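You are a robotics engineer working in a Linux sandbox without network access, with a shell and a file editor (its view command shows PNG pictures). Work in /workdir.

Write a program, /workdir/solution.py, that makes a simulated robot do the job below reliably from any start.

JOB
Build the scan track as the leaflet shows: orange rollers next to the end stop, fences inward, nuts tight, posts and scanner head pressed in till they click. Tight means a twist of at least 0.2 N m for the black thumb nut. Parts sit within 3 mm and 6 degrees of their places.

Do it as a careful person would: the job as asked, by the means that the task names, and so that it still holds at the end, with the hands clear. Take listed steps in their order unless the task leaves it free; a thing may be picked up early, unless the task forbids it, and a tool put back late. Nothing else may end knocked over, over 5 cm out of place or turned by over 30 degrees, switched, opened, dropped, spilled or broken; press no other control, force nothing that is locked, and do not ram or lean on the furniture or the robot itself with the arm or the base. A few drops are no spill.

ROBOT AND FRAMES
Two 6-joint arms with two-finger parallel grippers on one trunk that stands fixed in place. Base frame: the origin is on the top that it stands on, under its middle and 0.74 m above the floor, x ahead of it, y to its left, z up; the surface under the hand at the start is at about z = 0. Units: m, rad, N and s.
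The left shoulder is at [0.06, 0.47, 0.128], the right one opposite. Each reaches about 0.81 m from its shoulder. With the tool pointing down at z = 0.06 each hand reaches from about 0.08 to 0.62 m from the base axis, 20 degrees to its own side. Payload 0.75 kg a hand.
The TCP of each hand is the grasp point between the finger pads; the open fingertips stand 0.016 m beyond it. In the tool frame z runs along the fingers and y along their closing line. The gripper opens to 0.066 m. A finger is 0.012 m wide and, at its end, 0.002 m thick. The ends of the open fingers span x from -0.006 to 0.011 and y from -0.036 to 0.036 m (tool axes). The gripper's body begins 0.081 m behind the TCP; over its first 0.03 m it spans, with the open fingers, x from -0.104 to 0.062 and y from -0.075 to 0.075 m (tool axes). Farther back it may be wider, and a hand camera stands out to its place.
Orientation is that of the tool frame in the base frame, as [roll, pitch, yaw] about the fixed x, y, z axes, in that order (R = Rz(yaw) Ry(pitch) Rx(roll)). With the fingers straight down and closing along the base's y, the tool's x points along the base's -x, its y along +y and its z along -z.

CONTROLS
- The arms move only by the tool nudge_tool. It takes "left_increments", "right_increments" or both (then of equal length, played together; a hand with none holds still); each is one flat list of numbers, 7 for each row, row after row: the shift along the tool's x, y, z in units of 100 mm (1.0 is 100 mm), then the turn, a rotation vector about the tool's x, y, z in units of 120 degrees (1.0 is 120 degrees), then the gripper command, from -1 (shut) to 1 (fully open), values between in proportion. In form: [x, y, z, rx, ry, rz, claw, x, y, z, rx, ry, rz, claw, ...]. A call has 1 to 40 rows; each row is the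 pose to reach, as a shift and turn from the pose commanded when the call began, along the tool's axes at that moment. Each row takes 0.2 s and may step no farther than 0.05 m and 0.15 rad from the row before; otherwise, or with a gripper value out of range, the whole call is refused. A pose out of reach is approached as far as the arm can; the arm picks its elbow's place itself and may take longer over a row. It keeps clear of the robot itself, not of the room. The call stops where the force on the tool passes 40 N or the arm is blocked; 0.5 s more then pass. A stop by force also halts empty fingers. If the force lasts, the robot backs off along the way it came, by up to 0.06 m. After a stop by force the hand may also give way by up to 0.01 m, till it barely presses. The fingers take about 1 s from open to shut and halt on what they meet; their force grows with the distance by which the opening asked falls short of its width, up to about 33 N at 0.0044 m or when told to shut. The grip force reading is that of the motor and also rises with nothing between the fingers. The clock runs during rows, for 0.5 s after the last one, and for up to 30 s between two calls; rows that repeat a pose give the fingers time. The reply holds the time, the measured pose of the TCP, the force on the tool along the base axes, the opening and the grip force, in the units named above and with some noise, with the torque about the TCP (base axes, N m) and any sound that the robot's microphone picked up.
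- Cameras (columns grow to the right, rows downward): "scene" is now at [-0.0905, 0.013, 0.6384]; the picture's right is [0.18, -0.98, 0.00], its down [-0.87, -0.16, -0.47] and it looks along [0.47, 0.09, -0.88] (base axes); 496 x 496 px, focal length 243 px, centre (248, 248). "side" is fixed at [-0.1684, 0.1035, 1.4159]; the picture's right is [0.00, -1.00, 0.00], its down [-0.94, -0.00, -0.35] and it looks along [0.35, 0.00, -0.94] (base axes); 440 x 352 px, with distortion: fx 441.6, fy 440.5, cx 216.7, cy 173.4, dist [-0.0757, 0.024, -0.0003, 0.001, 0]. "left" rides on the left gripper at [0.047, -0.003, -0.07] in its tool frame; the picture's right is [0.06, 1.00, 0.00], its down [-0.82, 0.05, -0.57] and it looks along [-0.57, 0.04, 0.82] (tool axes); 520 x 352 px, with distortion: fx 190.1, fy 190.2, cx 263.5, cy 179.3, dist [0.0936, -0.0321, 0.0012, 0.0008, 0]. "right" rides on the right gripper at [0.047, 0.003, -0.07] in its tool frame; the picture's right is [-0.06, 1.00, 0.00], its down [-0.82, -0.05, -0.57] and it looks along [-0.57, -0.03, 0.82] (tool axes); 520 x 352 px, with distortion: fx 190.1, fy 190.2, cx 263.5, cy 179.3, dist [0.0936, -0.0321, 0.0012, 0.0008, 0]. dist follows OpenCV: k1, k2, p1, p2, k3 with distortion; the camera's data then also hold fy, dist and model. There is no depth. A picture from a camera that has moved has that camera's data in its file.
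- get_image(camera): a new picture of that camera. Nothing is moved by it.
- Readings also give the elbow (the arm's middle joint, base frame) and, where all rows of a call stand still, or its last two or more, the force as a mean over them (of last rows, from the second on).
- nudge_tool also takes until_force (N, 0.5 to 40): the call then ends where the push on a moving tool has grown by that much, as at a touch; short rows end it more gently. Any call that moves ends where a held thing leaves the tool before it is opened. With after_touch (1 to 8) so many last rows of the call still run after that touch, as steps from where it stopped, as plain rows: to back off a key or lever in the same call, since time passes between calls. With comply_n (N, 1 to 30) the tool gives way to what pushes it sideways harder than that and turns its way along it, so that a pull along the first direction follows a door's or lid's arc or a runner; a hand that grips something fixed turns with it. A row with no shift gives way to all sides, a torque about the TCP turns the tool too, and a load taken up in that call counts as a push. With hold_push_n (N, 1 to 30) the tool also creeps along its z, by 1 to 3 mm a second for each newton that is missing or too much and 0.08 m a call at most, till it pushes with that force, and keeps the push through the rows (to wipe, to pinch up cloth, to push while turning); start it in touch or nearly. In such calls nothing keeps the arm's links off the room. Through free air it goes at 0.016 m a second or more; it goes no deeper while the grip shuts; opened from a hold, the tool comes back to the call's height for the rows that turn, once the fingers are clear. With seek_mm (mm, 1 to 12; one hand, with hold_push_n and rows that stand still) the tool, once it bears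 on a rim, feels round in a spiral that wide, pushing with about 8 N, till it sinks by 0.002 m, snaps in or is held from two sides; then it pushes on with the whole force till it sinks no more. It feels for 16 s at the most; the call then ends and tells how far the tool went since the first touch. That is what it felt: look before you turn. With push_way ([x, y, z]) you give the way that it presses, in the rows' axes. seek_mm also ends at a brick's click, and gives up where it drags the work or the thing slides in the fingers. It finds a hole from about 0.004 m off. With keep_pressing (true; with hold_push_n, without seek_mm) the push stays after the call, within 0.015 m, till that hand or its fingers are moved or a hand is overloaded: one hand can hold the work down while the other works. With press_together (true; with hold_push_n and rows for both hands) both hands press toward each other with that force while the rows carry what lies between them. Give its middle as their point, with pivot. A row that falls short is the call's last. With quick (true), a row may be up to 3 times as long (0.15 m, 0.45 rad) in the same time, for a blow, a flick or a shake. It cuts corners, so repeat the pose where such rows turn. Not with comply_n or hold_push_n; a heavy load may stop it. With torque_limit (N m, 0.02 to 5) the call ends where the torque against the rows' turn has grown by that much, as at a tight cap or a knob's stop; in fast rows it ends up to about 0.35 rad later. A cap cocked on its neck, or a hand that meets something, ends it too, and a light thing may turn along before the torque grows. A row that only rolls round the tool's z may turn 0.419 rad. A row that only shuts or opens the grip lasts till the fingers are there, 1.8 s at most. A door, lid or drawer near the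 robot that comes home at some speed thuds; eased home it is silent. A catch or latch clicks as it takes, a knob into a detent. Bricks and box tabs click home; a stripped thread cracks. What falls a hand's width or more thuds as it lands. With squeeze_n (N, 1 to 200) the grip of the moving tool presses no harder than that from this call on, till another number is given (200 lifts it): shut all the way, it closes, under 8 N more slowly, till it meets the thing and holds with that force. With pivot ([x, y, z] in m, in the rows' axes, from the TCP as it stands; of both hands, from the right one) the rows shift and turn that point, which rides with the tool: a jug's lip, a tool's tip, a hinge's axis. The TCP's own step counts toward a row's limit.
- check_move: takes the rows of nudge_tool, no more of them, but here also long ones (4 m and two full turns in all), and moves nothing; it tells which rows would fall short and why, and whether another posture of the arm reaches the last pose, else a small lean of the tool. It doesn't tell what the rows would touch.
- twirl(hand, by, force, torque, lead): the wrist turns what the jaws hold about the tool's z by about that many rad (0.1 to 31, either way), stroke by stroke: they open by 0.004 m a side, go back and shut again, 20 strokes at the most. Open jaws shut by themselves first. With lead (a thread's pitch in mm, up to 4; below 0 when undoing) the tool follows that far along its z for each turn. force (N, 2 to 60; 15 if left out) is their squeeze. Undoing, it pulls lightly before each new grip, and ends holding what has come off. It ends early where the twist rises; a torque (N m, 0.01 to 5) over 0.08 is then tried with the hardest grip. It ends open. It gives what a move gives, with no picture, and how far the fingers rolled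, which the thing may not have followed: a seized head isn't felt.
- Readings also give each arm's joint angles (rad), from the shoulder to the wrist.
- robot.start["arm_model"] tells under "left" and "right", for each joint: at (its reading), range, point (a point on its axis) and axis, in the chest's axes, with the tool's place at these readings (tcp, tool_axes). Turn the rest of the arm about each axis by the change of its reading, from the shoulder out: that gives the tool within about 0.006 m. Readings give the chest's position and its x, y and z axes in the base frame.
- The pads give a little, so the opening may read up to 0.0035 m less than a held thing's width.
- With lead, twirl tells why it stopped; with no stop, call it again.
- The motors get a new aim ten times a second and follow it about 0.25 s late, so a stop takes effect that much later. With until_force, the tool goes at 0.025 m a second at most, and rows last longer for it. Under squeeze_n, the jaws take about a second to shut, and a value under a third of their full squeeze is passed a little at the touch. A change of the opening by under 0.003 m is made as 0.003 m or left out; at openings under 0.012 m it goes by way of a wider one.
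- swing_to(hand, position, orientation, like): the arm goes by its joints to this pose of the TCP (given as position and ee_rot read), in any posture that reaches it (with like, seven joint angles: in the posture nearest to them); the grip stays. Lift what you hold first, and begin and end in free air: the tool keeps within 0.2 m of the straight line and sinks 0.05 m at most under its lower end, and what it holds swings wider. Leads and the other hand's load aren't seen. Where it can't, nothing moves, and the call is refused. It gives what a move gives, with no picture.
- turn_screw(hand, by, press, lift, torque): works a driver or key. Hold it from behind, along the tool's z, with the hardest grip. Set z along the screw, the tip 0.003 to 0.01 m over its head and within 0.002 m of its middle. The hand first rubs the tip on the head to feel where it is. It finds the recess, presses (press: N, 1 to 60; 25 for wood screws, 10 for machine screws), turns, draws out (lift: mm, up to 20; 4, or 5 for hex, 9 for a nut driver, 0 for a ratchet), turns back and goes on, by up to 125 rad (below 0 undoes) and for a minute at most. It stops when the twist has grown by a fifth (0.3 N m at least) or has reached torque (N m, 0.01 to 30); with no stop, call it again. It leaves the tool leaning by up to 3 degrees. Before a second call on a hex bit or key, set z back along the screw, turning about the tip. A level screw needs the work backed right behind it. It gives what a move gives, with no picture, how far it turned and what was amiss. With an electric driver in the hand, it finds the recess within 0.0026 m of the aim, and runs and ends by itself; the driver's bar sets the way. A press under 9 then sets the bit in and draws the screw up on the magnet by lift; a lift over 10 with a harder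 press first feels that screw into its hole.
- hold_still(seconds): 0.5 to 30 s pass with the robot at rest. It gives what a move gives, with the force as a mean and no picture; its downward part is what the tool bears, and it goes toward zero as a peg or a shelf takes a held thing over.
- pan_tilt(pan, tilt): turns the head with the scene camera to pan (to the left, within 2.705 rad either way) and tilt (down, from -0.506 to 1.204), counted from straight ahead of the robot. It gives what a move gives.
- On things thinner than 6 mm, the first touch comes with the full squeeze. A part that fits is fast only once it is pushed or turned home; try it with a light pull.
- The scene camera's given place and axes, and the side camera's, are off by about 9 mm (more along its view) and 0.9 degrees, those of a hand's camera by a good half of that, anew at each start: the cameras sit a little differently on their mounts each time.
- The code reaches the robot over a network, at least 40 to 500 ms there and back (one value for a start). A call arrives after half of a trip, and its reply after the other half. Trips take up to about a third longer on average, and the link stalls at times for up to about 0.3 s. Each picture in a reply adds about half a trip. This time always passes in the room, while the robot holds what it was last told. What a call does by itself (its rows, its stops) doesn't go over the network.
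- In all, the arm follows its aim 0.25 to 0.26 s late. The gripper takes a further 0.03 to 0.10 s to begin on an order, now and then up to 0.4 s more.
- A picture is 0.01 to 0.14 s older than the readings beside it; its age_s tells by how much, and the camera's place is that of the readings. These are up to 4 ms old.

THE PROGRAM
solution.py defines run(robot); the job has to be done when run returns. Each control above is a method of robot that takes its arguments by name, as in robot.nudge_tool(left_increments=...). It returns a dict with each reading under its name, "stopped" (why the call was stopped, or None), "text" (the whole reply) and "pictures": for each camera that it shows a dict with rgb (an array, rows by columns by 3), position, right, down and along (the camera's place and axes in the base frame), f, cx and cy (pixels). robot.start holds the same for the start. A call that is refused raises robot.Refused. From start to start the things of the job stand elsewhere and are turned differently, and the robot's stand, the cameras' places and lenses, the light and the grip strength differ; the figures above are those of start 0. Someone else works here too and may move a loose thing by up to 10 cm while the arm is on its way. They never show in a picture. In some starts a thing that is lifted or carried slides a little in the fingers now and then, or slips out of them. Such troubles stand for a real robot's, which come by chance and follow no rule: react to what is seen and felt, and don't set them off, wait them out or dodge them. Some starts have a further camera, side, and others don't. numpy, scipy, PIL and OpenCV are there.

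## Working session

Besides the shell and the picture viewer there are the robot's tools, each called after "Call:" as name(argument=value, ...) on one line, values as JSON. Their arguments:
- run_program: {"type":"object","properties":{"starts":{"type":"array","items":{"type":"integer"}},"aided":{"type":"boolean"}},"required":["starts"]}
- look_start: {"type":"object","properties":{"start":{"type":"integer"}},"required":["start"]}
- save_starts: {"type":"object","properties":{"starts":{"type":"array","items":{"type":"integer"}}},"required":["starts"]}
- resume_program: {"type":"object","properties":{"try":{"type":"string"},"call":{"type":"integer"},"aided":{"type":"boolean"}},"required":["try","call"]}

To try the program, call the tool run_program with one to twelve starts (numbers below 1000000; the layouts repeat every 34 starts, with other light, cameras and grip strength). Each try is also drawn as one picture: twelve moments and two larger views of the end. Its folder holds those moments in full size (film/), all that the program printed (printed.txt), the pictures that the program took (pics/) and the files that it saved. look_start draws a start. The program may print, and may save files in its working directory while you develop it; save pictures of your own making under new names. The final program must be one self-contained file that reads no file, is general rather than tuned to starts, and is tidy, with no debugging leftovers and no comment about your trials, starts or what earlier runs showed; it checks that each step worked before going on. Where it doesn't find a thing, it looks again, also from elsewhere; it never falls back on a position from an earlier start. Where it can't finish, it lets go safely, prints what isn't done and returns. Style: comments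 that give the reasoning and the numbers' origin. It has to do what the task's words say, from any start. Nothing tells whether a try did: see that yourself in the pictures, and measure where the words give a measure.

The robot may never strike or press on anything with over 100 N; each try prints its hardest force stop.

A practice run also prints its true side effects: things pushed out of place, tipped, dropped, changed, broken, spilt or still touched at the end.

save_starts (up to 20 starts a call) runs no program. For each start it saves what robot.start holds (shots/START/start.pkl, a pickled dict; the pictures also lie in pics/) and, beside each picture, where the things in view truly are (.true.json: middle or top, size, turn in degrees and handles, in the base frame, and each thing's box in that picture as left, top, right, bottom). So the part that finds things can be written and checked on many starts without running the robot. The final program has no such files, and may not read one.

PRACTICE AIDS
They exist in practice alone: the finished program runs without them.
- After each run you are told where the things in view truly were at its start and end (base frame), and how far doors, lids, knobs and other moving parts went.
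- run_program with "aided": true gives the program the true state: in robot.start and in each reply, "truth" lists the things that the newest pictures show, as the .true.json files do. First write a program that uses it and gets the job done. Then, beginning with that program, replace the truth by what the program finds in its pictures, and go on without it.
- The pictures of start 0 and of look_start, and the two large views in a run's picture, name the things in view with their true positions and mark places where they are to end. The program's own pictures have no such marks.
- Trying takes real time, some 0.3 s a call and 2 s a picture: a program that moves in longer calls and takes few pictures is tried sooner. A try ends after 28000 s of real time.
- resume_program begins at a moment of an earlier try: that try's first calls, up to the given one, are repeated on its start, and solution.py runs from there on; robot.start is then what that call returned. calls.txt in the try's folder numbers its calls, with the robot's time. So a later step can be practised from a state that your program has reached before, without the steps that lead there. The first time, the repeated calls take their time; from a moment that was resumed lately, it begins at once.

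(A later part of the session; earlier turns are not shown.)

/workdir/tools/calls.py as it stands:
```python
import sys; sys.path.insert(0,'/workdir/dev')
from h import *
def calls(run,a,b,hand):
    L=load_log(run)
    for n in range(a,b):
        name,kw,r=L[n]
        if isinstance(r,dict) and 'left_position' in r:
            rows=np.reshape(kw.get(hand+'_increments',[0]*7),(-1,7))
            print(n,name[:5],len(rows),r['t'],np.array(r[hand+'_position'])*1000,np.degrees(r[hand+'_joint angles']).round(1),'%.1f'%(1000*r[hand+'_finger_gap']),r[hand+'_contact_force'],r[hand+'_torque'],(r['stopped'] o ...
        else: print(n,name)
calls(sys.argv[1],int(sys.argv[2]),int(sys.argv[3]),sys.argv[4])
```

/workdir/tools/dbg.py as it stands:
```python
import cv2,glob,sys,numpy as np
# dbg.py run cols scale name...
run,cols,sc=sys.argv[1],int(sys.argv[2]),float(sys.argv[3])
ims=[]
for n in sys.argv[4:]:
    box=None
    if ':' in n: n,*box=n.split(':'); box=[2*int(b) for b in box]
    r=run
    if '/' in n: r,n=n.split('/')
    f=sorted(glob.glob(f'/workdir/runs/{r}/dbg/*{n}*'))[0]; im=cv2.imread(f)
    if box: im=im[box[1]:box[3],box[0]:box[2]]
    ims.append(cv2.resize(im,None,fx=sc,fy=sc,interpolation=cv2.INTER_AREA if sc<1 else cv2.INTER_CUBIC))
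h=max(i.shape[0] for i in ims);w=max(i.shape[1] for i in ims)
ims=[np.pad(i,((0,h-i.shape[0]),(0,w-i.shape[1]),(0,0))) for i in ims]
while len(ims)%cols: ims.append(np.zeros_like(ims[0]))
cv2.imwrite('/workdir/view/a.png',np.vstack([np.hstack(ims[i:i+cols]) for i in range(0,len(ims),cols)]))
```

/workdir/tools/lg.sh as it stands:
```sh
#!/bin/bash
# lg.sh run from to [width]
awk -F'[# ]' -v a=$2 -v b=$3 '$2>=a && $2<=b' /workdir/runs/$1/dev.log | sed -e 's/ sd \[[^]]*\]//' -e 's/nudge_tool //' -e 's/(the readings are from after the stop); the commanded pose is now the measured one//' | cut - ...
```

```bash
cd /workdir && tools/lg.sh 021_start67 222 335; echo; tools/lg.sh 021_start6 225 275
```

```text
#222   lifted 26.7 [ 0.6 -0.5 -3.8]
#224   fit frame (311.7 104.1 5.3|yaw -86.2 tilt 0.1) moved [-0.0 -0.2 -0.1|0.0 0.0 0.0] score 0.53 [0.53 0.56 0.61] col 0.24
#224   fit orange roller (318.0 22.9 70.7|yaw 3.9 tilt 0.9) moved [-0.6 0.0 0.2|-0.0 0.8 0.4] score 0.39 [0.39 0.71 0.62] col 0.82
#224   fit orange roller (318.0 22.9 70.7|yaw 3.9 tilt 0.9) moved [-0.6 0.0 0.3|-0.0 0.9 0.4] score 0.39 [0.39 0.7  0.61] col 0.82
#224   fit orange roller (318.0 22.9 70.7|yaw 3.9 tilt 0.9) moved [-0.6 -0.0 12.2|-0.0 0.8 0.4] score 0.39 [0.39 0.7  0.61] col 0.82
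#224   fit orange roller (318.7 23.4 68.0|yaw 3.4 tilt 1.7) moved [0.1 0.4 21.6|0.1 -1.6 -0.2] score 0.44 [0.55 0.44 0.58] col 0.81
#225   down 20.0 [-1.39  0.61 14.75] [ 1.1 -0.3  0.7]
#226   down 15.0 [-0.13  0.77 13.14] [ 3.8 -5.2 -0.9]
#227   down 11.0 [-0.89  0.72  8.76] [ 2.8 -6.  -1.7]
#228   down 7.0 [-1.26  0.42  6.18] [-0.7 -0.9  0.3]
#229   down 3.0 [-1.05  0.53  2.56] [-1.2  1.  -0.9]
#230   down -1.0 [-0.92  0.03 -0.02] [ 0.5 -1.2  7.7]
#231   fit frame (311.9 104.0 5.5|yaw -86.2 tilt 0.1) moved [0.0 0.2 0.2|0.0 0.0 0.0] score 0.48 [0.48 0.72 0.65] col 0.17
#231   fit orange roller (316.3 23.3 38.3|yaw 3.7 tilt 0.2) moved [-0.0 -0.0 0.0|0.0 0.2 -0.0] score 0.42 [0.42 0.73 0.75] col 0.90
#231   misfit 1.1 0.0
#236   fit frame (311.5 104.4 5.4|yaw -86.2 tilt 0.2) moved [-0.3 -0.3 -0.1|-0.0 0.0 0.0] score 0.54 [0.54 0.75 0.61] col 0.29
#236   fit orange roller (316.3 24.0 37.6|yaw 3.7 tilt 0.1) moved [-0.7 0.6 -0.6|0.0 -0.1 -0.1] score 0.49 [0.49 0.73 0.54] col 1.00
#236   misfit 1.0 -0.4
#236 RESULT orange roller [-0.7 0.6 -0.6|0.0 -0.1 -0.1]
#236 CHECKPOINT end stop real 748 s
#236 PLAN end stop right cost 2.3 final True (591.7 -254.2 55.2|yaw 118.2 tilt 170.0) (307.9 -65.4 63.0|yaw -176.2 tilt 179.8)
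#239   fit end stop (588.8 -259.1 -1.4|yaw -159.5 tilt 0.1) moved [5.6 -12.1 -0.7|0.0 0.1 -7.7] score 0.17 [0.17 0.35 0.24] col 0.67
#239   fit end stop (600.7 -262.3 -10.1|yaw -169.6 tilt 3.0) moved [-3.4 -3.7 -9.3|-1.9 -2.4 -17.9] score 0.19 [0.44 0.19 0.51] col 1.00
#239 TROUBLE a end stop is not where it was
#241   fit end stop (597.3 -257.4 -0.4|yaw -170.1 tilt 3.6) moved [-2.6 -9.5 0.3|3.4 -1.1 -18.3] score 0.48 [0.6  0.48 0.38] col 1.00
#243   fit end stop (597.5 -254.5 -0.7|yaw -170.3 tilt 1.7) moved [-0.7 -2.9 -0.1|-1.8 0.3 -0.2] score 0.38 [0.5  0.38 0.46] col 0.99
#243 PLAN end stop right cost 2.2 final True (594.2 -238.2 54.8|yaw 99.7 tilt 170.1) (307.9 -65.4 63.0|yaw -176.2 tilt 179.8)
#245   fit end stop (598.0 -254.3 0.1|yaw -170.1 tilt 0.1) moved [-0.5 -0.1 0.8|-1.6 0.2 0.2] score 0.54 [0.54 0.6  0.6 ] col 1.00
#247   fit end stop (601.6 -254.3 -0.3|yaw -170.4 tilt 3.3) moved [-3.6 0.6 -0.4|0.7 3.3 -0.3] score 0.52 [0.52 0.63 0.6 ] col 1.00
#249   pick 24 [ 0.09 -0.92 -0.33] [ 2.4  0.5 -1.2]
#251   pick 10 [ 1.71 -1.99 -0.61] [-4.3 -2.9 -1.3]
#252   pick 0 [-0.16  0.85  1.31] [0.3 0.1 1. ]
#253   closed 19.5 31.1 [1.7 -1.7 -0.6|0.3 0.2 0.3] [-2.67 -1.85  2.31]
#254   lifted 19.5 [-1.1 -0.7 -4. ]
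#256   fit frame (311.6 104.3 5.4|yaw -86.2 tilt 0.2) moved [0.1 0.0 -0.0|-0.0 0.0 -0.0] score 0.28 [0.28 0.57 0.32] col 0.16
#256   fit end stop (325.5 -62.6 60.7|yaw -86.7 tilt 0.7) moved [-0.2 2.4 2.1|-0.3 -0.1 -0.3] score 0.25 [0.67 0.25 0.61] col 0.97
#256   fit end stop (326.1 -62.6 60.6|yaw -86.7 tilt 1.0) moved [-0.2 2.9 2.1|-0.6 -0.2 -0.4] score 0.21 [0.65 0.21 0.63] col 0.97
#256   fit end stop (325.8 -62.3 59.9|yaw -87.0 tilt 0.6) moved [-0.5 2.6 13.4|0.9 -0.0 -0.6] score 0.52 [0.52 0.63 0.59] col 0.97
#256   fit end stop (326.6 -62.8 59.1|yaw -86.2 tilt 1.5) moved [0.1 3.3 24.6|1.8 -0.1 0.1] score 0.54 [0.54 0.61 0.6 ] col 0.96
#257   down 47.0 [-0.29  2.2  46.72] [0.  0.  0.4]
#258   down 42.0 [-0.04 -0.16 41.25] [-0.7 -0.8 -1.2]
#259   down 38.0 [ 0.25  0.09 38.  ] [-0.1  1.9 -0.3]
#260   down 34.0 [ 0.25  0.81 37.02] [ 0.8 -0.2 -1. ]
#261   down 30.0 [ 0.58  0.48 33.76] [ 0.6 -0.8  5.4]
#262   down 26.0 [ 2.4   0.71 31.62] [2.4 0.7 4.5]
#263   down 22.0 [ 3.95  0.41 29.95] [2.6 0.4 6.6]
#264   down 18.0 [ 6.14 -0.12 25.34] [4.6 0.5 7.1]
#265   down 14.0 [ 7.27  0.12 23.71] [ 2.6 -1.5  7.5]
#267   fit frame (311.5 104.3 5.4|yaw -86.2 tilt 0.2) moved [0.0 -0.1 0.1|0.0 -0.0 -0.0] score 0.29 [0.29 0.55 0.31] col 0.13
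#267   fit end stop (322.5 -64.1 51.6|yaw -87.4 tilt 3.6) moved [-0.3 -3.0 -4.0|-3.9 0.2 -1.0] score 0.18 [0.18 0.33 0.58] col 0.95
#267   fit end stop (313.4 -67.3 54.2|yaw -85.8 tilt 16.0) moved [2.2 -12.2 -1.3|-16.4 -2.2 0.3] score 0.14 [0.53 0.14 0.52] col 0.96
#267   fit end stop (330.7 -63.0 43.3|yaw -87.1 tilt 6.0) moved [-1.0 5.3 -0.4|5.4 0.1 -0.8] score 0.14 [0.14 0.43 0.58] col 0.97
#267   fit end stop (339.5 -62.3 37.5|yaw -85.9 tilt 18.8) moved [-1.3 14.2 5.8|18.2 0.3 0.4] score 0.12 [0.12 0.52 0.51] col 0.97
#268   down 47.0 [-0.77 -1.46 48.06] [-2.2 -4.7 -2.5]
#269   down 42.0 [-0.04 -0.4  41.06] [-0.1 -0.1  0.6]
#270   down 38.0 [-1.64  0.27 37.81] [-0.5  0.8  0. ]
#271   down 34.0 [-2.09  0.2  34.06] [-2.2 -1.   1.3]
#272   down 30.0 [-0.55 -0.1  29.7 ] [-0.1 -0.6  0.2]
#273   down 26.0 [ 1.05  0.68 26.91] [ 0.9  4.7 -1.6]
#274   down 22.0 [ 2.31  0.44 23.12] [-0.9 -2.1  4.1]
#275   down 18.0 [ 2.41  0.64 23.12] [-0.7 -3.6 12.5]
#277   fit frame (311.4 104.6 5.4|yaw -86.2 tilt 0.2) moved [-0.2 -0.1 0.0|-0.0 -0.0 0.0] score 0.39 [0.39 0.56 0.42] col 0.14
#277   fit end stop (322.2 -62.0 52.4|yaw -87.2 tilt 3.6) moved [0.0 -2.4 -3.2|-3.4 -0.2 -0.9] score 0.14 [0.14 0.3  0.61] col 0.95
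#277   fit end stop (312.6 -59.1 54.2|yaw -87.5 tilt 17.8) moved [-3.4 -11.8 -1.5|-17.3 3.0 -0.7] score 0.14 [0.45 0.14 0.54] col 0.93
#277   fit end stop (328.1 -61.2 46.2|yaw -87.3 tilt 2.9) moved [-0.3 3.5 2.6|3.1 -0.2 -1.0] score 0.13 [0.13 0.38 0.6 ] col 0.97
#277   fit end stop (334.9 -60.8 40.5|yaw -87.1 tilt 11.9) moved [-0.4 10.3 8.9|12.1 -0.1 -0.8] score 0.12 [0.12 0.44 0.56] col 0.97
#278   down 47.0 [ 0.66  1.05 46.73] [ 3.6  4.  -2. ]
#279   down 42.0 [ 0.03 -0.25 42.74] [ 3.9  4.4 -1.1]
#280   down 38.0 [-0.16 -0.44 37.41] [ 0.1 -0.4 -0.4]
#281   down 34.0 [-0.81  0.3  35.59] [0.  0.2 0.2]
#282   down 30.0 [-2.84  1.16 30.26] [-0.7  0.2  0.9]
#283   down 26.0 [-4.18  0.48 25.94] [-3.2 -1.7  3.2]
#284   down 22.0 [-4.25  0.49 24.77] [-0.8 -1.4  7.6]
#285   down 18.0 [-4.15  0.49 24.57] [-4.5 -3.3 14.2]
#287   fit frame (311.4 104.5 5.2|yaw -86.2 tilt 0.2) moved [0.1 -0.1 -0.1|0.0 -0.0 -0.0] score 0.42 [0.42 0.55 0.4 ] col 0.16
#287   fit end stop (316.9 -61.1 53.4|yaw -87.9 tilt 3.1) moved [-0.3 -1.5 -2.9|-2.6 0.3 -1.7] score 0.14 [0.14 0.32 0.58] col 0.93
#287   fit end stop (306.1 -59.2 54.9|yaw -87.2 tilt 18.5) moved [-3.0 -12.2 -1.6|-17.8 2.7 -0.7] score 0.14 [0.43 0.14 0.57] col 0.95
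#287   fit end stop (309.0 -63.1 51.7|yaw -86.4 tilt 16.5) moved [1.0 -9.6 7.3|-16.1 -1.5 -0.5] score 0.16 [0.26 0.16 0.49] col 0.96
#287   fit end stop (320.7 -60.9 33.6|yaw -87.2 tilt 3.1) moved [-0.3 2.2 1.2|3.5 -0.6 -1.0] score 0.13 [0.13 0.46 0.55] col 0.99
#287 TROUBLE the end stop is not seen in the fingers
#288 SET DOWN end stop cost 1.6 (325.0 -175.0 0.0|yaw 0.0 tilt 0.0)
#290   fit end stop (325.4 -171.9 28.5|yaw -0.3 tilt 1.1) moved [0.9 1.0 -2.3|-0.3 -0.3 -0.5] score 0.17 [0.17 0.31 0.61] col 0.92
#290   fit end stop (321.8 -184.7 28.9|yaw -0.7 tilt 16.6) moved [-2.8 -11.9 -1.7|-17.6 2.5 -0.6] score 0.14 [0.33 0.14 0.48] col 0.96
#290   fit end stop (323.7 -179.4 17.8|yaw 0.5 tilt 5.4) moved [-0.8 -6.5 -0.9|-6.5 1.1 0.3] score 0.13 [0.13 0.33 0.51] col 0.98
#290   fit end stop (323.1 -172.9 10.8|yaw 0.1 tilt 1.5) moved [-1.3 0.1 4.1|0.3 0.6 -0.2] score 0.15 [0.15 0.38 0.54] col 0.99
#291   down 9.0 [-0.11  0.75 11.53] [-0.4 -1.6  1.3]
#292   down 4.0 [0.43 0.   5.26] [-0.8 -0.7  3.8]
#293   down 0.0 [0.47 0.13 0.14] [-0.5 -1.4  3.5]
#294   down -4.0 [ 0.37 -0.18 -2.46] [-0.8  0.   8. ]
#298 PLAN end stop right cost 0.1 final True (325.0 -190.0 56.0|yaw -90.0 tilt 180.0) (337.6 -63.3 62.8|yaw 3.8 tilt 179.8)
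#300   fit end stop (325.6 -176.0 0.3|yaw -0.3 tilt 0.2) moved [0.6 -1.0 0.3|0.2 0.0 -0.3] score 0.58 [0.58 0.6  0.45] col 1.00
#303   fit end stop (325.5 -175.7 0.3|yaw -0.2 tilt 0.5) moved [-0.1 0.4 -0.0|0.3 0.0 0.1] score 0.57 [0.57 0.65 0.53] col 1.00
#305   pick 24 [-0.51 -0.67 -1.65] [ 2.3  2.  -0.2]
#306   pick 10 [ 1.04  0.46 -0.68] [0.3 1.  1.3]
#307   pick 0 [-0.63 -1.17  0.42] [ 1.2 -0.5  2.2]
#308   closed 19.5 30.9 [1.0 0.3 0.2|0.2 -0.2 0.3] [ 0.58 -0.35  3.77]
#309   lifted 19.5 [ 0.1 -0.3 -4.5]
#311   fit frame (311.3 103.7 5.1|yaw -86.1 tilt 0.2) moved [0.7 -0.1 -0.1|-0.0 0.0 0.1] score 0.42 [0.43 0.42 0.44] col 0.21
#311   fit end stop (322.6 -65.1 69.3|yaw 93.4 tilt 0.8) moved [-0.1 2.5 0.2|-0.7 0.0 -0.0] score 0.30 [0.73 0.3  0.69] col 0.97
#311   fit end stop (323.7 -65.1 69.6|yaw 93.4 tilt 0.5) moved [-0.2 1.4 0.4|-0.4 0.1 -0.0] score 0.50 [0.68 0.5  0.63] col 0.96
#311   fit end stop (321.0 -65.2 67.0|yaw 92.8 tilt 2.8) moved [0.0 4.1 9.8|2.6 -0.2 -0.6] score 0.52 [0.52 0.59 0.71] col 0.97
#311   fit end stop (320.1 -65.5 66.0|yaw 92.7 tilt 3.8) moved [-0.1 5.0 20.9|3.7 -0.2 -0.8] score 0.50 [0.5  0.57 0.7 ] col 0.97
#312   down 47.0 [-0.46 -1.32 44.69] [-0.7  0.6  0. ]
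#313   down 42.0 [-0.94 -0.67 41.03] [-0.6 -2.  -1. ]
#314   down 38.0 [ 0.17  0.79 38.78] [ 0.7 -1.1  2.6]
#315   down 34.0 [ 0.58  1.92 38.5 ] [-0.8 -1.3  5.3]
#316   down 30.0 [-0.04  2.13 37.03] [-1.3 -2.2 12.8]
#318   fit frame (310.7 103.9 5.0|yaw -86.3 tilt 0.2) moved [-0.2 -0.6 -0.0|0.0 -0.0 -0.1] score 0.37 [0.37 0.38 0.42] col 0.18
#318   fit end stop (325.8 -64.6 55.2|yaw 94.1 tilt 1.2) moved [-0.2 -2.7 -0.1|-1.5 0.4 -0.2] score 0.54 [0.62 0.54 0.61] col 0.96
#319   down 47.0 [ 1.37  0.7  49.91] [ 1.8  3.4 -1.4]
#321   down 42.0 [-0.84 -0.04 40.6 ] [ 2.4  2.2 -2.1]
#322   down 38.0 [-0.22 -0.22 35.3 ] [-1.  -0.9 -0.6]
#323   down 34.0 [ 0.23  0.18 33.28] [ 3.1  4.1 -1.4]
#324   down 30.0 [-0.01 -0.5  28.8 ] [ 0.6 -0.4 -0.5]
#325   down 26.0 [ 0.11 -0.35 25.2 ] [ 0.6 -0.4 -0.4]
#326   down 22.0 [ 0.33  0.2  22.86] [ 0.   0.3 -1.7]
#327   down 18.0 [ 0.16 -0.58 16.56] [ 0.3  0.3 -0.3]
#328   down 14.0 [ 0.16 -0.78 13.36] [ 0.  -0.1 -0.6]
#329   down 10.0 [ 0.27 -0.37  9.65] [ 0.1 -0.3 -0.5]
#330   down 6.0 [ 0.59 -0.3   5.85] [-0.6  0.8  0.4]
#331   down 2.0 [ 0.32 -0.34  1.71] [0.5 0.6 0.8]
#332   down -2.0 [ 0.52 -0.44  0.71] [-1.3 -0.4  6.6]
#333   fit frame (310.0 103.4 4.9|yaw -86.2 tilt 0.2) moved [0.4 -0.7 -0.2|0.0 0.0 0.1] score 0.36 [0.54 0.36 0.61] col 0.11
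#333   fit end stop (323.3 -65.8 7.6|yaw 93.6 tilt 0.1) moved [-0.2 -0.2 0.2|-0.2 0.2 -0.0] score 0.57 [0.57 0.57 0.7 ] col 0.96
#333   misfit 2.2 1.2

#225   down 11.0 [ 0.74 -0.4  14.1 ] [ 1.5 -4.  -1.2]
#226   down 7.0 [-0.1  -0.46  6.54] [-0.2 -0.4 -0.1]
#227   down 3.0 [-0.71  0.29  2.52] [ 0.  -0.1 -0.3]
#228   down -1.0 [-0.83  0.45  0.17] [-2.8  5.8  1.4]
#229   down -5.0 [-0.5   0.12 -0.06] [ 0.2  1.3 11. ]
#230   fit frame (330.3 55.3 5.0|yaw -90.2 tilt 0.1) moved [-0.1 0.2 0.2|0.0 0.0 -0.1] score 0.51 [0.51 0.55 0.67] col 0.18
#230   fit orange roller (329.2 -25.7 37.9|yaw -0.1 tilt 5.3) moved [0.0 0.0 0.0|0.0 0.0 -0.0] score 0.69 [0.69 0.72 0.73] col 0.75
#230   misfit 0.8 0.2
#235   fit frame (330.0 55.0 4.9|yaw -90.1 tilt 0.1) moved [0.4 -0.3 -0.1|-0.1 0.0 0.0] score 0.54 [0.54 0.58 0.62] col 0.25
#235   fit orange roller (328.7 -26.1 37.7|yaw -0.1 tilt 0.2) moved [-1.1 0.0 -0.1|0.0 0.2 -0.0] score 0.68 [0.7  0.68 0.57] col 0.99
#235   misfit 1.1 0.2
#235 RESULT orange roller [-1.1 0.0 -0.1|0.0 0.2 -0.0]
#235 CHECKPOINT end stop real 745 s
#235 PLAN end stop right cost 0.5 final True (608.0 -276.2 55.4|yaw -159.3 tilt 169.9) (314.5 -114.1 62.6|yaw 179.8 tilt 170.0)
#238   fit end stop (620.3 -272.1 -1.8|yaw 110.7 tilt 0.1) moved [-0.5 2.1 -1.2|0.0 -0.1 0.0] score 0.41 [0.58 0.41 0.56] col 1.00
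#240   fit end stop (620.6 -272.0 -2.3|yaw 110.7 tilt 0.1) moved [0.0 -0.3 -0.5|0.1 0.0 0.0] score 0.39 [0.64 0.39 0.32] col 1.00
#240   fit end stop (620.5 -272.0 -2.4|yaw 110.7 tilt 0.1) moved [0.0 -0.3 -0.6|0.1 0.0 0.0] score 0.40 [0.64 0.4  0.3 ] col 1.00
#241   pick 24 [ 0.27 -0.46 -1.68] [0.6 1.1 1. ]
#242   pick 10 [-1.25 -0.07 -2.19] [-3.9 -2.1  0.8]
#243   pick 0 [ 0.93 -0.22  0.91] [0.1 0.  2.4]
#244   closed 19.3 31.9 [-0.1 -0.9 1.1|0.4 -0.3 -0.2] [ 0.47 -0.21  3.03]
#245   lifted 19.3 [ 0.8  0.4 -4.2]
#246 STOPPED stopped in row 6 (right hand): the held thing left the tool; the commanded pose is now the measured one
#246 TROUBLE the right arm was stopped on its way: stopped in row 6 (right hand): the held thing left the tool; the commanded pose is now the measured one
#249 TROUBLE the right arm cannot reach on in a straight line
#252   fit end stop (624.0 -276.6 -0.9|yaw 107.1 tilt 0.7) moved [-5.5 -1.6 1.4|-0.4 -0.5 -3.6] score 0.52 [0.52 0.6  0.52] col 0.98
#254   fit end stop (624.4 -277.6 -1.9|yaw 107.2 tilt 0.4) moved [-1.1 -0.1 -1.0|0.4 0.2 0.1] score 0.53 [0.53 0.57 0.49] col 1.00
#254 PLAN end stop right cost 0.5 final True (610.3 -282.4 54.1|yaw -162.9 tilt 170.1) (314.5 -114.1 62.6|yaw 179.8 tilt 170.0)
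#256   fit end stop (624.6 -277.1 -2.1|yaw 107.2 tilt 0.3) moved [0.4 -0.3 -0.2|-0.3 0.6 0.0] score 0.37 [0.62 0.37 0.5 ] col 1.00
#256   fit end stop (624.6 -277.1 -2.1|yaw 107.2 tilt 0.3) moved [0.4 -0.3 -0.2|-0.3 0.6 0.0] score 0.37 [0.62 0.37 0.5 ] col 1.00
#258   fit end stop (624.4 -276.7 -2.0|yaw 107.2 tilt 0.1) moved [0.5 0.1 0.1|0.1 -0.3 -0.0] score 0.39 [0.6  0.39 0.46] col 1.00
#258   fit end stop (624.4 -276.7 -2.0|yaw 107.2 tilt 0.1) moved [0.5 0.1 0.1|0.1 -0.3 -0.0] score 0.39 [0.6  0.39 0.46] col 1.00
#260   pick 24 [ 0.81 -0.02  1.03] [-4.7 -1.7 -0.2]
#261   pick 10 [ 0.01 -0.7  -0.76] [0.6 1.  2.3]
#262   pick 0 [-1.16 -0.18  0.49] [-0.1  0.3  1.7]
#263   closed 19.3 32.2 [2.0 0.3 1.1|0.2 0.1 -0.2] [1.31 0.05 2.78]
#264   lifted 19.3 [ 0.7 -0.8 -3.8]
#266   fit frame (329.6 54.5 4.7|yaw -90.1 tilt 0.1) moved [0.5 -0.4 -0.2|-0.0 -0.0 0.0] score 0.42 [0.42 0.63 0.53] col 0.16
#266   fit end stop (334.1 -113.6 71.2|yaw -90.2 tilt 1.1) moved [0.2 2.3 2.2|0.3 0.3 -0.1] score 0.23 [0.6  0.23 0.58] col 0.74
#266   fit end stop (333.6 -113.7 71.4|yaw -90.2 tilt 0.9) moved [0.2 1.7 2.4|-0.0 0.2 -0.2] score 0.31 [0.57 0.31 0.52] col 0.74
#266   fit end stop (345.4 -112.9 66.6|yaw -88.5 tilt 9.5) moved [-0.7 13.6 9.5|9.0 1.7 1.4] score 0.33 [0.35 0.33 0.57] col 0.78
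#266   fit end stop (358.7 -111.7 59.1|yaw -91.1 tilt 21.2) moved [-1.9 26.8 14.0|20.9 1.3 -1.3] score 0.17 [0.17 0.45 0.56] col 0.79
#267   down 47.0 [ 0.72  0.3  48.52] [ 1.2  0.7 -0.6]
#268   down 42.0 [-0.39 -0.44 42.02] [-1.6 -0.8 -0.2]
#269   down 38.0 [-0.2  -0.3  37.33] [ 0.7 -1.1 -0.1]
#270   down 34.0 [-0.65  0.95 32.67] [0.4 0.3 0.6]
#271   down 30.0 [-0.45  0.17 28.03] [-0.2  0.6  0. ]
#272   down 26.0 [-0.49  0.19 24.6 ] [-0.1  0.5  0.2]
#273   down 22.0 [ 0.4   0.11 21.29] [ 0.4  0.7 -0.3]
#274   down 18.0 [ 0.27  0.44 17.07] [ 0.5 -0.1 -0.1]
#275   down 14.0 [-1.02  0.51 13.1 ] [-0.1  0.5 -0.6]
```

```bash
cd /workdir && ls runs/021_start67/dbg | grep -E "^0(256|267|311|318)"; python3 tools/dbg.py 021_start67 2 0.9 0256_stop_0 0267_stop_0 0311_stop_0 0318_stop_0
```

```text
0256_frame_0.jpg
0256_stop_0.jpg
0256_stop_1.jpg
0256_stop_2.jpg
0256_stop_3.jpg
0267_frame_0.jpg
0267_stop_0.jpg
0267_stop_1.jpg
0267_stop_2.jpg
0267_stop_3.jpg
0311_frame_0.jpg
0311_stop_0.jpg
0311_stop_1.jpg
0311_stop_2.jpg
0311_stop_3.jpg
0318_frame_0.jpg
0318_stop_0.jpg
```

View /workdir/view/a.png

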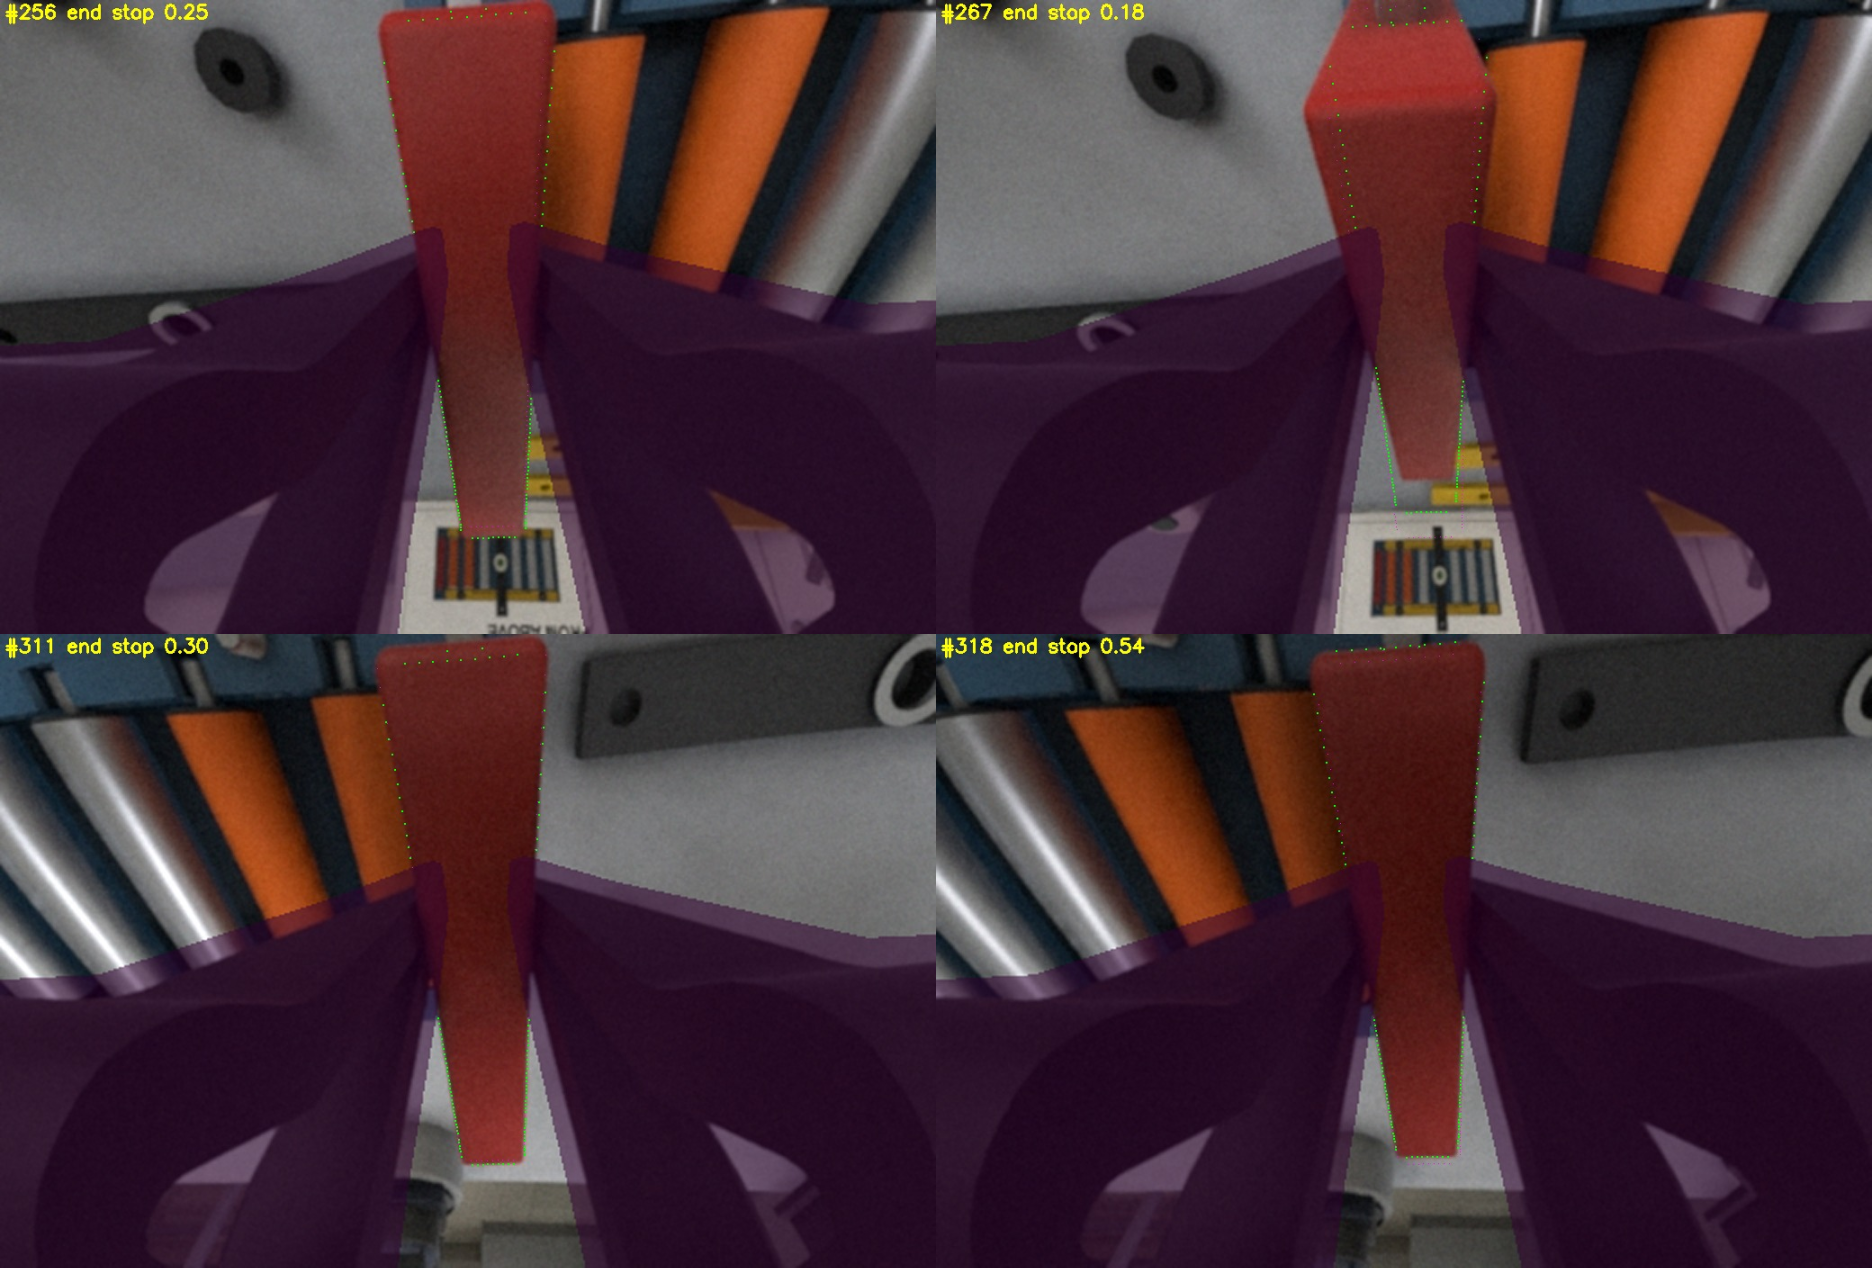

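```bash
cd /workdir && cat > dev/t_tries.py <<'EOF'
import sys,glob,re,collections
# insertion tries per delivery: number of descents between 'lifted' and the next PLAN/RESULT
st=collections.defaultdict(list)
for f in sorted(sum([glob.glob(f'/workdir/runs/{r}_*/dev.log') for r in sys.argv[1:]],[])):
    kind=None; n=0; last=None; at=None; fin=None
    def flush():
        global n
        if n: st[kind+('' if fin=='True' else ' (relay)')].append((n,f.split('/')[-2],at))
        n=0
    for l in open(f):
        m=re.match(r'#(\d+) PLAN (.*?) (left|right) cost (\S+) final (\w+)',l)
        if m: flush(); kind=m[2]; fin=m[5]; at=m[1]; last=None
        m=re.match(r'#\d+   down (\S+)',l)
        if m:
            h=float(m[1])
            if last is None or h>last: n+=1
            last=h
    flush()
for k,v in st.items():
    c=collections.Counter(x[0] for x in v)
    print(k,len(v),dict(sorted(c.items())),[x for x in v if x[0]>2])
EOF
python3 dev/t_tries.py 018 021
```

```text
steel roller 116 {1: 115, 2: 1} []
orange roller 47 {1: 44, 2: 3} []
end stop 24 {1: 18, 2: 5, 3: 1} [(3, '021_start67', '243')]
rail 46 {1: 42, 2: 2, 4: 1, 6: 1} [(6, '018_start27', '317'), (4, '021_start61', '299')]
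nut (relay) 40 {1: 40} []
nut 92 {1: 83, 2: 7, 3: 1, 6: 1} [(3, '021_start67', '613'), (6, '021_start67', '719')]
rail (relay) 8 {1: 8} []
post 45 {1: 38, 2: 4, 4: 3} [(4, '018_start27', '894'), (4, '021_start69', '906'), (4, '021_start84', '700')]
beam 22 {1: 19, 2: 3} []
scanner head 20 {1: 17, 2: 1, 9: 1, 12: 1} [(12, '018_start24', '846'), (9, '021_start41', '868')]
beam (relay) 7 {1: 7} []
orange roller (relay) 2 {1: 2} []
end stop (relay) 3 {1: 3} []
```

```bash
cd /workdir && tools/lg.sh 021_start99 668 700; echo; tools/lg.sh 021_start99 915 956; python3 tools/calls.py 021_start6 245 251 right
```

```text
#669   down 12.5 [ 0.11 -0.59 10.92] [ 1.4  4.7 -0.9]
#670   down 8.5 [ 0.91 -0.26  8.98] [ 2.4  5.7 -0.3]
#671   down 4.5 [-0.31  0.02  7.88] [ 1.3  0.5 10.3]
#673   first turn 4.89 [-0.8 -1.9 -1.2] 0.06
#674   pull 3 5.0 [ 0.   0.3 -2.9]
#678   fit frame (354.4 57.3 5.0|yaw -88.9 tilt 0.1) moved [-0.1 -0.1 0.2|0.0 -0.0 0.0] score 0.46 [0.46 0.52 0.59] col 0.10
#678   fit nut (276.3 -49.0 84.3|yaw -178.9 tilt 2.7) moved [2.0 -0.0 0.2|-0.1 -3.0 -0.0] score 0.54 [0.58 0.54 0.62] col 0.88
#679   down 17.5 [ 0.08  0.37 18.52] [-0.3  1.6  1.4]
#680   down 12.5 [ 0.28  0.41 12.5 ] [-0.2  0.9  0.5]
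#681 STOPPED stopped in row 2 (right hand): the force on the tool passed its limit at 40 N 
#681   down 8.5 [-0.63  0.25  8.1 ] [0.  1.1 0. ]
#683   first turn 4.86 [ 2.3  1.4 -0.9] 0.12
#684   pull 3 0.1 [  1.6   4.  -23. ]
#688 RESULT nut [0.0 -0.0 8.4|-0.0 -0.0 0.0]
#688 PLAN nut right cost 4.8 final False (280.6 -49.2 79.5|yaw 1.1 tilt 179.9) None
#691   fit frame (354.5 56.9 5.0|yaw -88.8 tilt 0.1) moved [0.4 0.1 -0.0|0.0 -0.0 0.0] score 0.50 [0.5  0.51 0.55] col 0.10
#691   fit nut (280.1 -49.7 56.8|yaw -88.8 tilt 0.1) moved [0.1 -0.7 -2.7|-0.0 -0.0 0.0] score 0.43 [0.51 0.43 0.48] col 0.88
#693   fit frame (354.5 56.7 5.0|yaw -88.8 tilt 0.1) moved [0.2 -0.0 0.1|-0.0 -0.0 -0.0] score 0.50 [0.5  0.51 0.59] col 0.12
#693   fit nut (279.6 -49.9 56.4|yaw -88.8 tilt 0.1) moved [0.1 -1.2 -2.3|0.0 -0.0 -0.0] score 0.54 [0.58 0.54 0.59] col 0.92
#694   pick 24 [ 0.85 -0.82 -1.01] [0.  0.9 1.9]
#695   pick 10 [ 0.68 -0.71  0.46] [0.9 1.3 1.4]
#697   pick 0 [-1.81 -1.69 -2.45] [-1.9 -3.9  0.1]

#915   fit frame (354.6 57.1 5.2|yaw -88.8 tilt 0.1) moved [-0.3 -0.3 -0.2|-0.0 -0.0 -0.1] score 0.35 [0.35 0.49 0.42] col 0.13
#915   fit beam (354.2 71.4 146.5|yaw 1.2 tilt 0.2) moved [-0.4 -0.9 -0.6|0.0 -0.3 -0.0] score 0.51 [0.51 0.61 0.53] col 0.09
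#915   fit scanner head (352.6 74.6 189.9|yaw 61.5 tilt 4.5) moved [-0.7 -0.0 2.4|-0.7 2.9 -0.1] score 0.25 [0.32 0.25 0.28] col 0.57
#915   fit scanner head (353.0 74.6 190.0|yaw 61.5 tilt 4.2) moved [-0.6 -0.3 2.4|-1.6 2.3 -0.1] score 0.32 [0.34 0.32 0.29] col 0.56
#915   fit scanner head (353.0 74.6 190.1|yaw 61.6 tilt 3.9) moved [-0.9 -0.4 14.5|-1.7 1.9 0.0] score 0.35 [0.35 0.36 0.29] col 0.57
#915   fit scanner head (353.3 76.1 185.0|yaw 61.6 tilt 12.4) moved [0.4 0.1 21.4|-0.8 10.8 0.1] score 0.27 [0.29 0.27 0.33] col 0.54
#916   down 25.0 [-0.04  1.2  17.37] [3.8 8.9 0.5]
#919   down 20.0 [ 0.25 -0.03 20.18] [3.7 7.6 1.1]
#920   down 16.0 [ 0.52 -0.15 15.68] [2.9 7.6 1.7]
#921   down 12.0 [ 0.72 -1.09 13.18] [2.9 6.1 2.1]
#922   down 8.0 [ 1.16  1.18 13.42] [ 0.  -2.4  4.4]
#923   down 4.0 [ 0.78 -0.17  7.29] [0.9 0.8 6.1]
#924   down 0.0 [ 0.9  -0.1   5.39] [ 0.8 -1.9  9.8]
#925   fit frame (354.7 56.9 5.2|yaw -88.8 tilt 0.1) moved [0.2 0.2 0.0|-0.0 0.0 -0.0] score 0.40 [0.4  0.44 0.41] col 0.13
#925   fit beam (355.1 74.4 145.9|yaw 0.7 tilt 0.6) moved [0.8 3.2 -0.6|0.4 -0.3 -0.5] score 0.34 [0.34 0.63 0.56] col 0.20
#925   fit scanner head (354.3 71.3 170.5|yaw 60.9 tilt 0.9) moved [-0.3 -0.1 -0.0|-0.4 1.2 -0.0] score 0.42 [0.52 0.42 0.3 ] col 0.56
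#925   fit scanner head (354.3 71.2 170.6|yaw 61.0 tilt 1.0) moved [-0.4 -0.1 -0.0|-0.5 1.2 0.0] score 0.42 [0.52 0.42 0.3 ] col 0.56
#925   fit scanner head (354.8 72.9 166.1|yaw 61.2 tilt 8.4) moved [1.4 0.3 7.5|0.2 9.1 0.3] score 0.30 [0.42 0.3  0.35] col 0.56
#925   fit scanner head (354.8 72.9 166.1|yaw 61.2 tilt 8.4) moved [1.5 0.2 19.5|0.3 9.1 0.3] score 0.31 [0.42 0.31 0.35] col 0.56
#925   misfit 3.1 6.2
#930   fit frame (354.9 57.2 5.1|yaw -88.8 tilt 0.2) moved [-0.3 0.2 -0.0|-0.0 -0.0 -0.0] score 0.37 [0.37 0.5  0.42] col 0.13
#930   fit beam (354.4 74.1 145.4|yaw 0.6 tilt 1.1) moved [-0.9 -0.6 -0.5|0.3 -0.4 -0.1] score 0.32 [0.32 0.56 0.49] col 0.26
#930   fit scanner head (354.9 72.0 169.6|yaw 0.7 tilt 1.0) moved [0.8 -1.9 1.2|0.3 0.3 0.1] score 0.57 [0.58 0.57 0.6 ] col 0.74
#930   misfit 2.0 5.7
#930 RESULT scanner head [0.8 -1.8 5.7|0.3 0.3 0.1]
#930 PLAN scanner head left cost 0.5 final False (357.0 66.9 220.7|yaw 120.5 tilt 170.4) None
#933   fit frame (355.4 57.0 5.3|yaw -89.0 tilt 0.2) moved [0.3 0.4 0.2|-0.0 -0.0 -0.2] score 0.34 [0.34 0.54 0.44] col 0.02
#933   fit beam (351.6 72.3 146.1|yaw 1.5 tilt 1.1) moved [-3.4 -1.5 0.6|0.1 -0.1 1.1] score 0.41 [0.41 0.53 0.49] col 0.25
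#933   fit scanner head (355.9 72.4 167.5|yaw 1.6 tilt 0.7) moved [3.9 2.1 -2.8|-0.2 0.4 0.0] score 0.65 [0.69 0.65 0.69] col 0.87
#935   fit frame (355.3 57.2 5.4|yaw -89.0 tilt 0.2) moved [-0.2 -0.1 0.1|0.0 -0.0 -0.0] score 0.39 [0.39 0.59 0.52] col 0.02
#935   fit beam (352.1 72.5 146.0|yaw 1.4 tilt 1.1) moved [0.6 -0.1 -0.2|0.1 0.1 -0.0] score 0.32 [0.32 0.54 0.58] col 0.07
#935   fit scanner head (355.9 72.5 167.4|yaw 1.5 tilt 0.5) moved [4.2 0.2 -0.1|-0.3 0.6 0.0] score 0.65 [0.65 0.66 0.7 ] col 0.82
#936   pick 24 [ 0.05 -0.09 -0.96] [0.9 0.8 1.6]
#937   pick 10 [-0.12 -1.34 -0.99] [ 0.5 -0.6  2.1]
#938   pick 0 [ 0.04 -0.31  0.66] [ 3.1 -5.2  2.3]
#939   press [0.   0.1  0.01] [ 1.9 -4.2  3.6] 26.1
#940   press [ 0.41  1.4  -0.68] [ 2.25 -3.    4.62] 26.1
#941   press [ 0.32  2.2  -0.87] [0.63 0.02 5.2 ] 26.1
#942   press [ 0.52  2.29 -1.26] [-1.29  3.3   7.89] 26.1
#943   press [ 0.92  2.09 -1.37] [-0.47  2.51 12.17] 26.1
#944   press [ 1.41  1.79 -1.67] [-1.23  3.41 14.93] 26.1
#945   press [ 1.62  2.19 -1.98] [-0.52  3.   18.13] 26.4
#946   press [ 2.11  1.69 -2.26] [ 1.29  0.57 25.6 ] 26.4
#947   press [ 1.91  1.98 -2.35] [-0.23  4.57 24.83] 26.4
#948   press [ 1.82  2.18 -2.44] [-0.35  4.38 26.95] 26.4
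#949   press [ 1.92  2.18 -2.65] [-0.17  4.82 29.64] 26.4
#950 STOPPED stopped in row 3 (left hand): the force on the tool passed its limit at 40 N 
#950 TEXT heard: snap
#956 END real 2377 s
245 nudge 3 483.0 [ 605.8 -272.7   66.8] [19.3 42.5  0.  56.3  1.9 70.4 -3.9] 19.3 [0.8, 0.4, -4.2] [-0.02, -0.06, 0.02]  last [-10.65   0.73 -34.11] [ 0.03 -1.46 -0.17]
246 nudge 27 485.4 [ 609.7 -270.8  209.2] [19.3 41.5  0.  31.4  1.9 91.3 -3.8] 0.0 [-2.5, -1.2, -0.8] [0.02, -0.05, -0.11] and): the held thing left the tool; the comma last [201.89 265.94 -77.96] [ 1.99  3.36 21.04]
247 nudge 2 486.6 [ 611.  -270.2  213.7] [19.3 41.2  0.  31.3  2.  90.7 -3.8] 0.0 [7.1, 3.1, 2.3] [-0.06, 0.04, -0.03]  last [ -3.41   0.64 -14.1 ] [-0.   -1.72 -0.13]
248 nudge 2 488.1 [ 610.2 -270.6  218.3] [19.3 41.1  0.  30.6  2.  91.3 -3.8] 12.0 [-0.1, -0.7, -1.0] [0.03, 0.0, 0.02]  last [ 0.  0. -0.] [ 0. -0.  0.]
249 nudge 4 489.7 [ 601.  -274.7  263.7] [ 19.2  43.2   0.   17.4   1.8 100.4  -3.9] 12.0 [-3.8, -1.2, -1.6] [0.0, 0.0, -0.02]  last [ -3.67   0.93 -37.62] [ 0.11 -1.12 -0.34]
250 swing 1 490.9 [ 596.  -275.9  216.3] [ 19.3  44.4   0.   23.9   1.9 100.5  -3.8] 12.0 [8.2, 2.1, 1.6] [0.01, 0.05, -0.02]  last [0 0 0] [0 0 0]
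```

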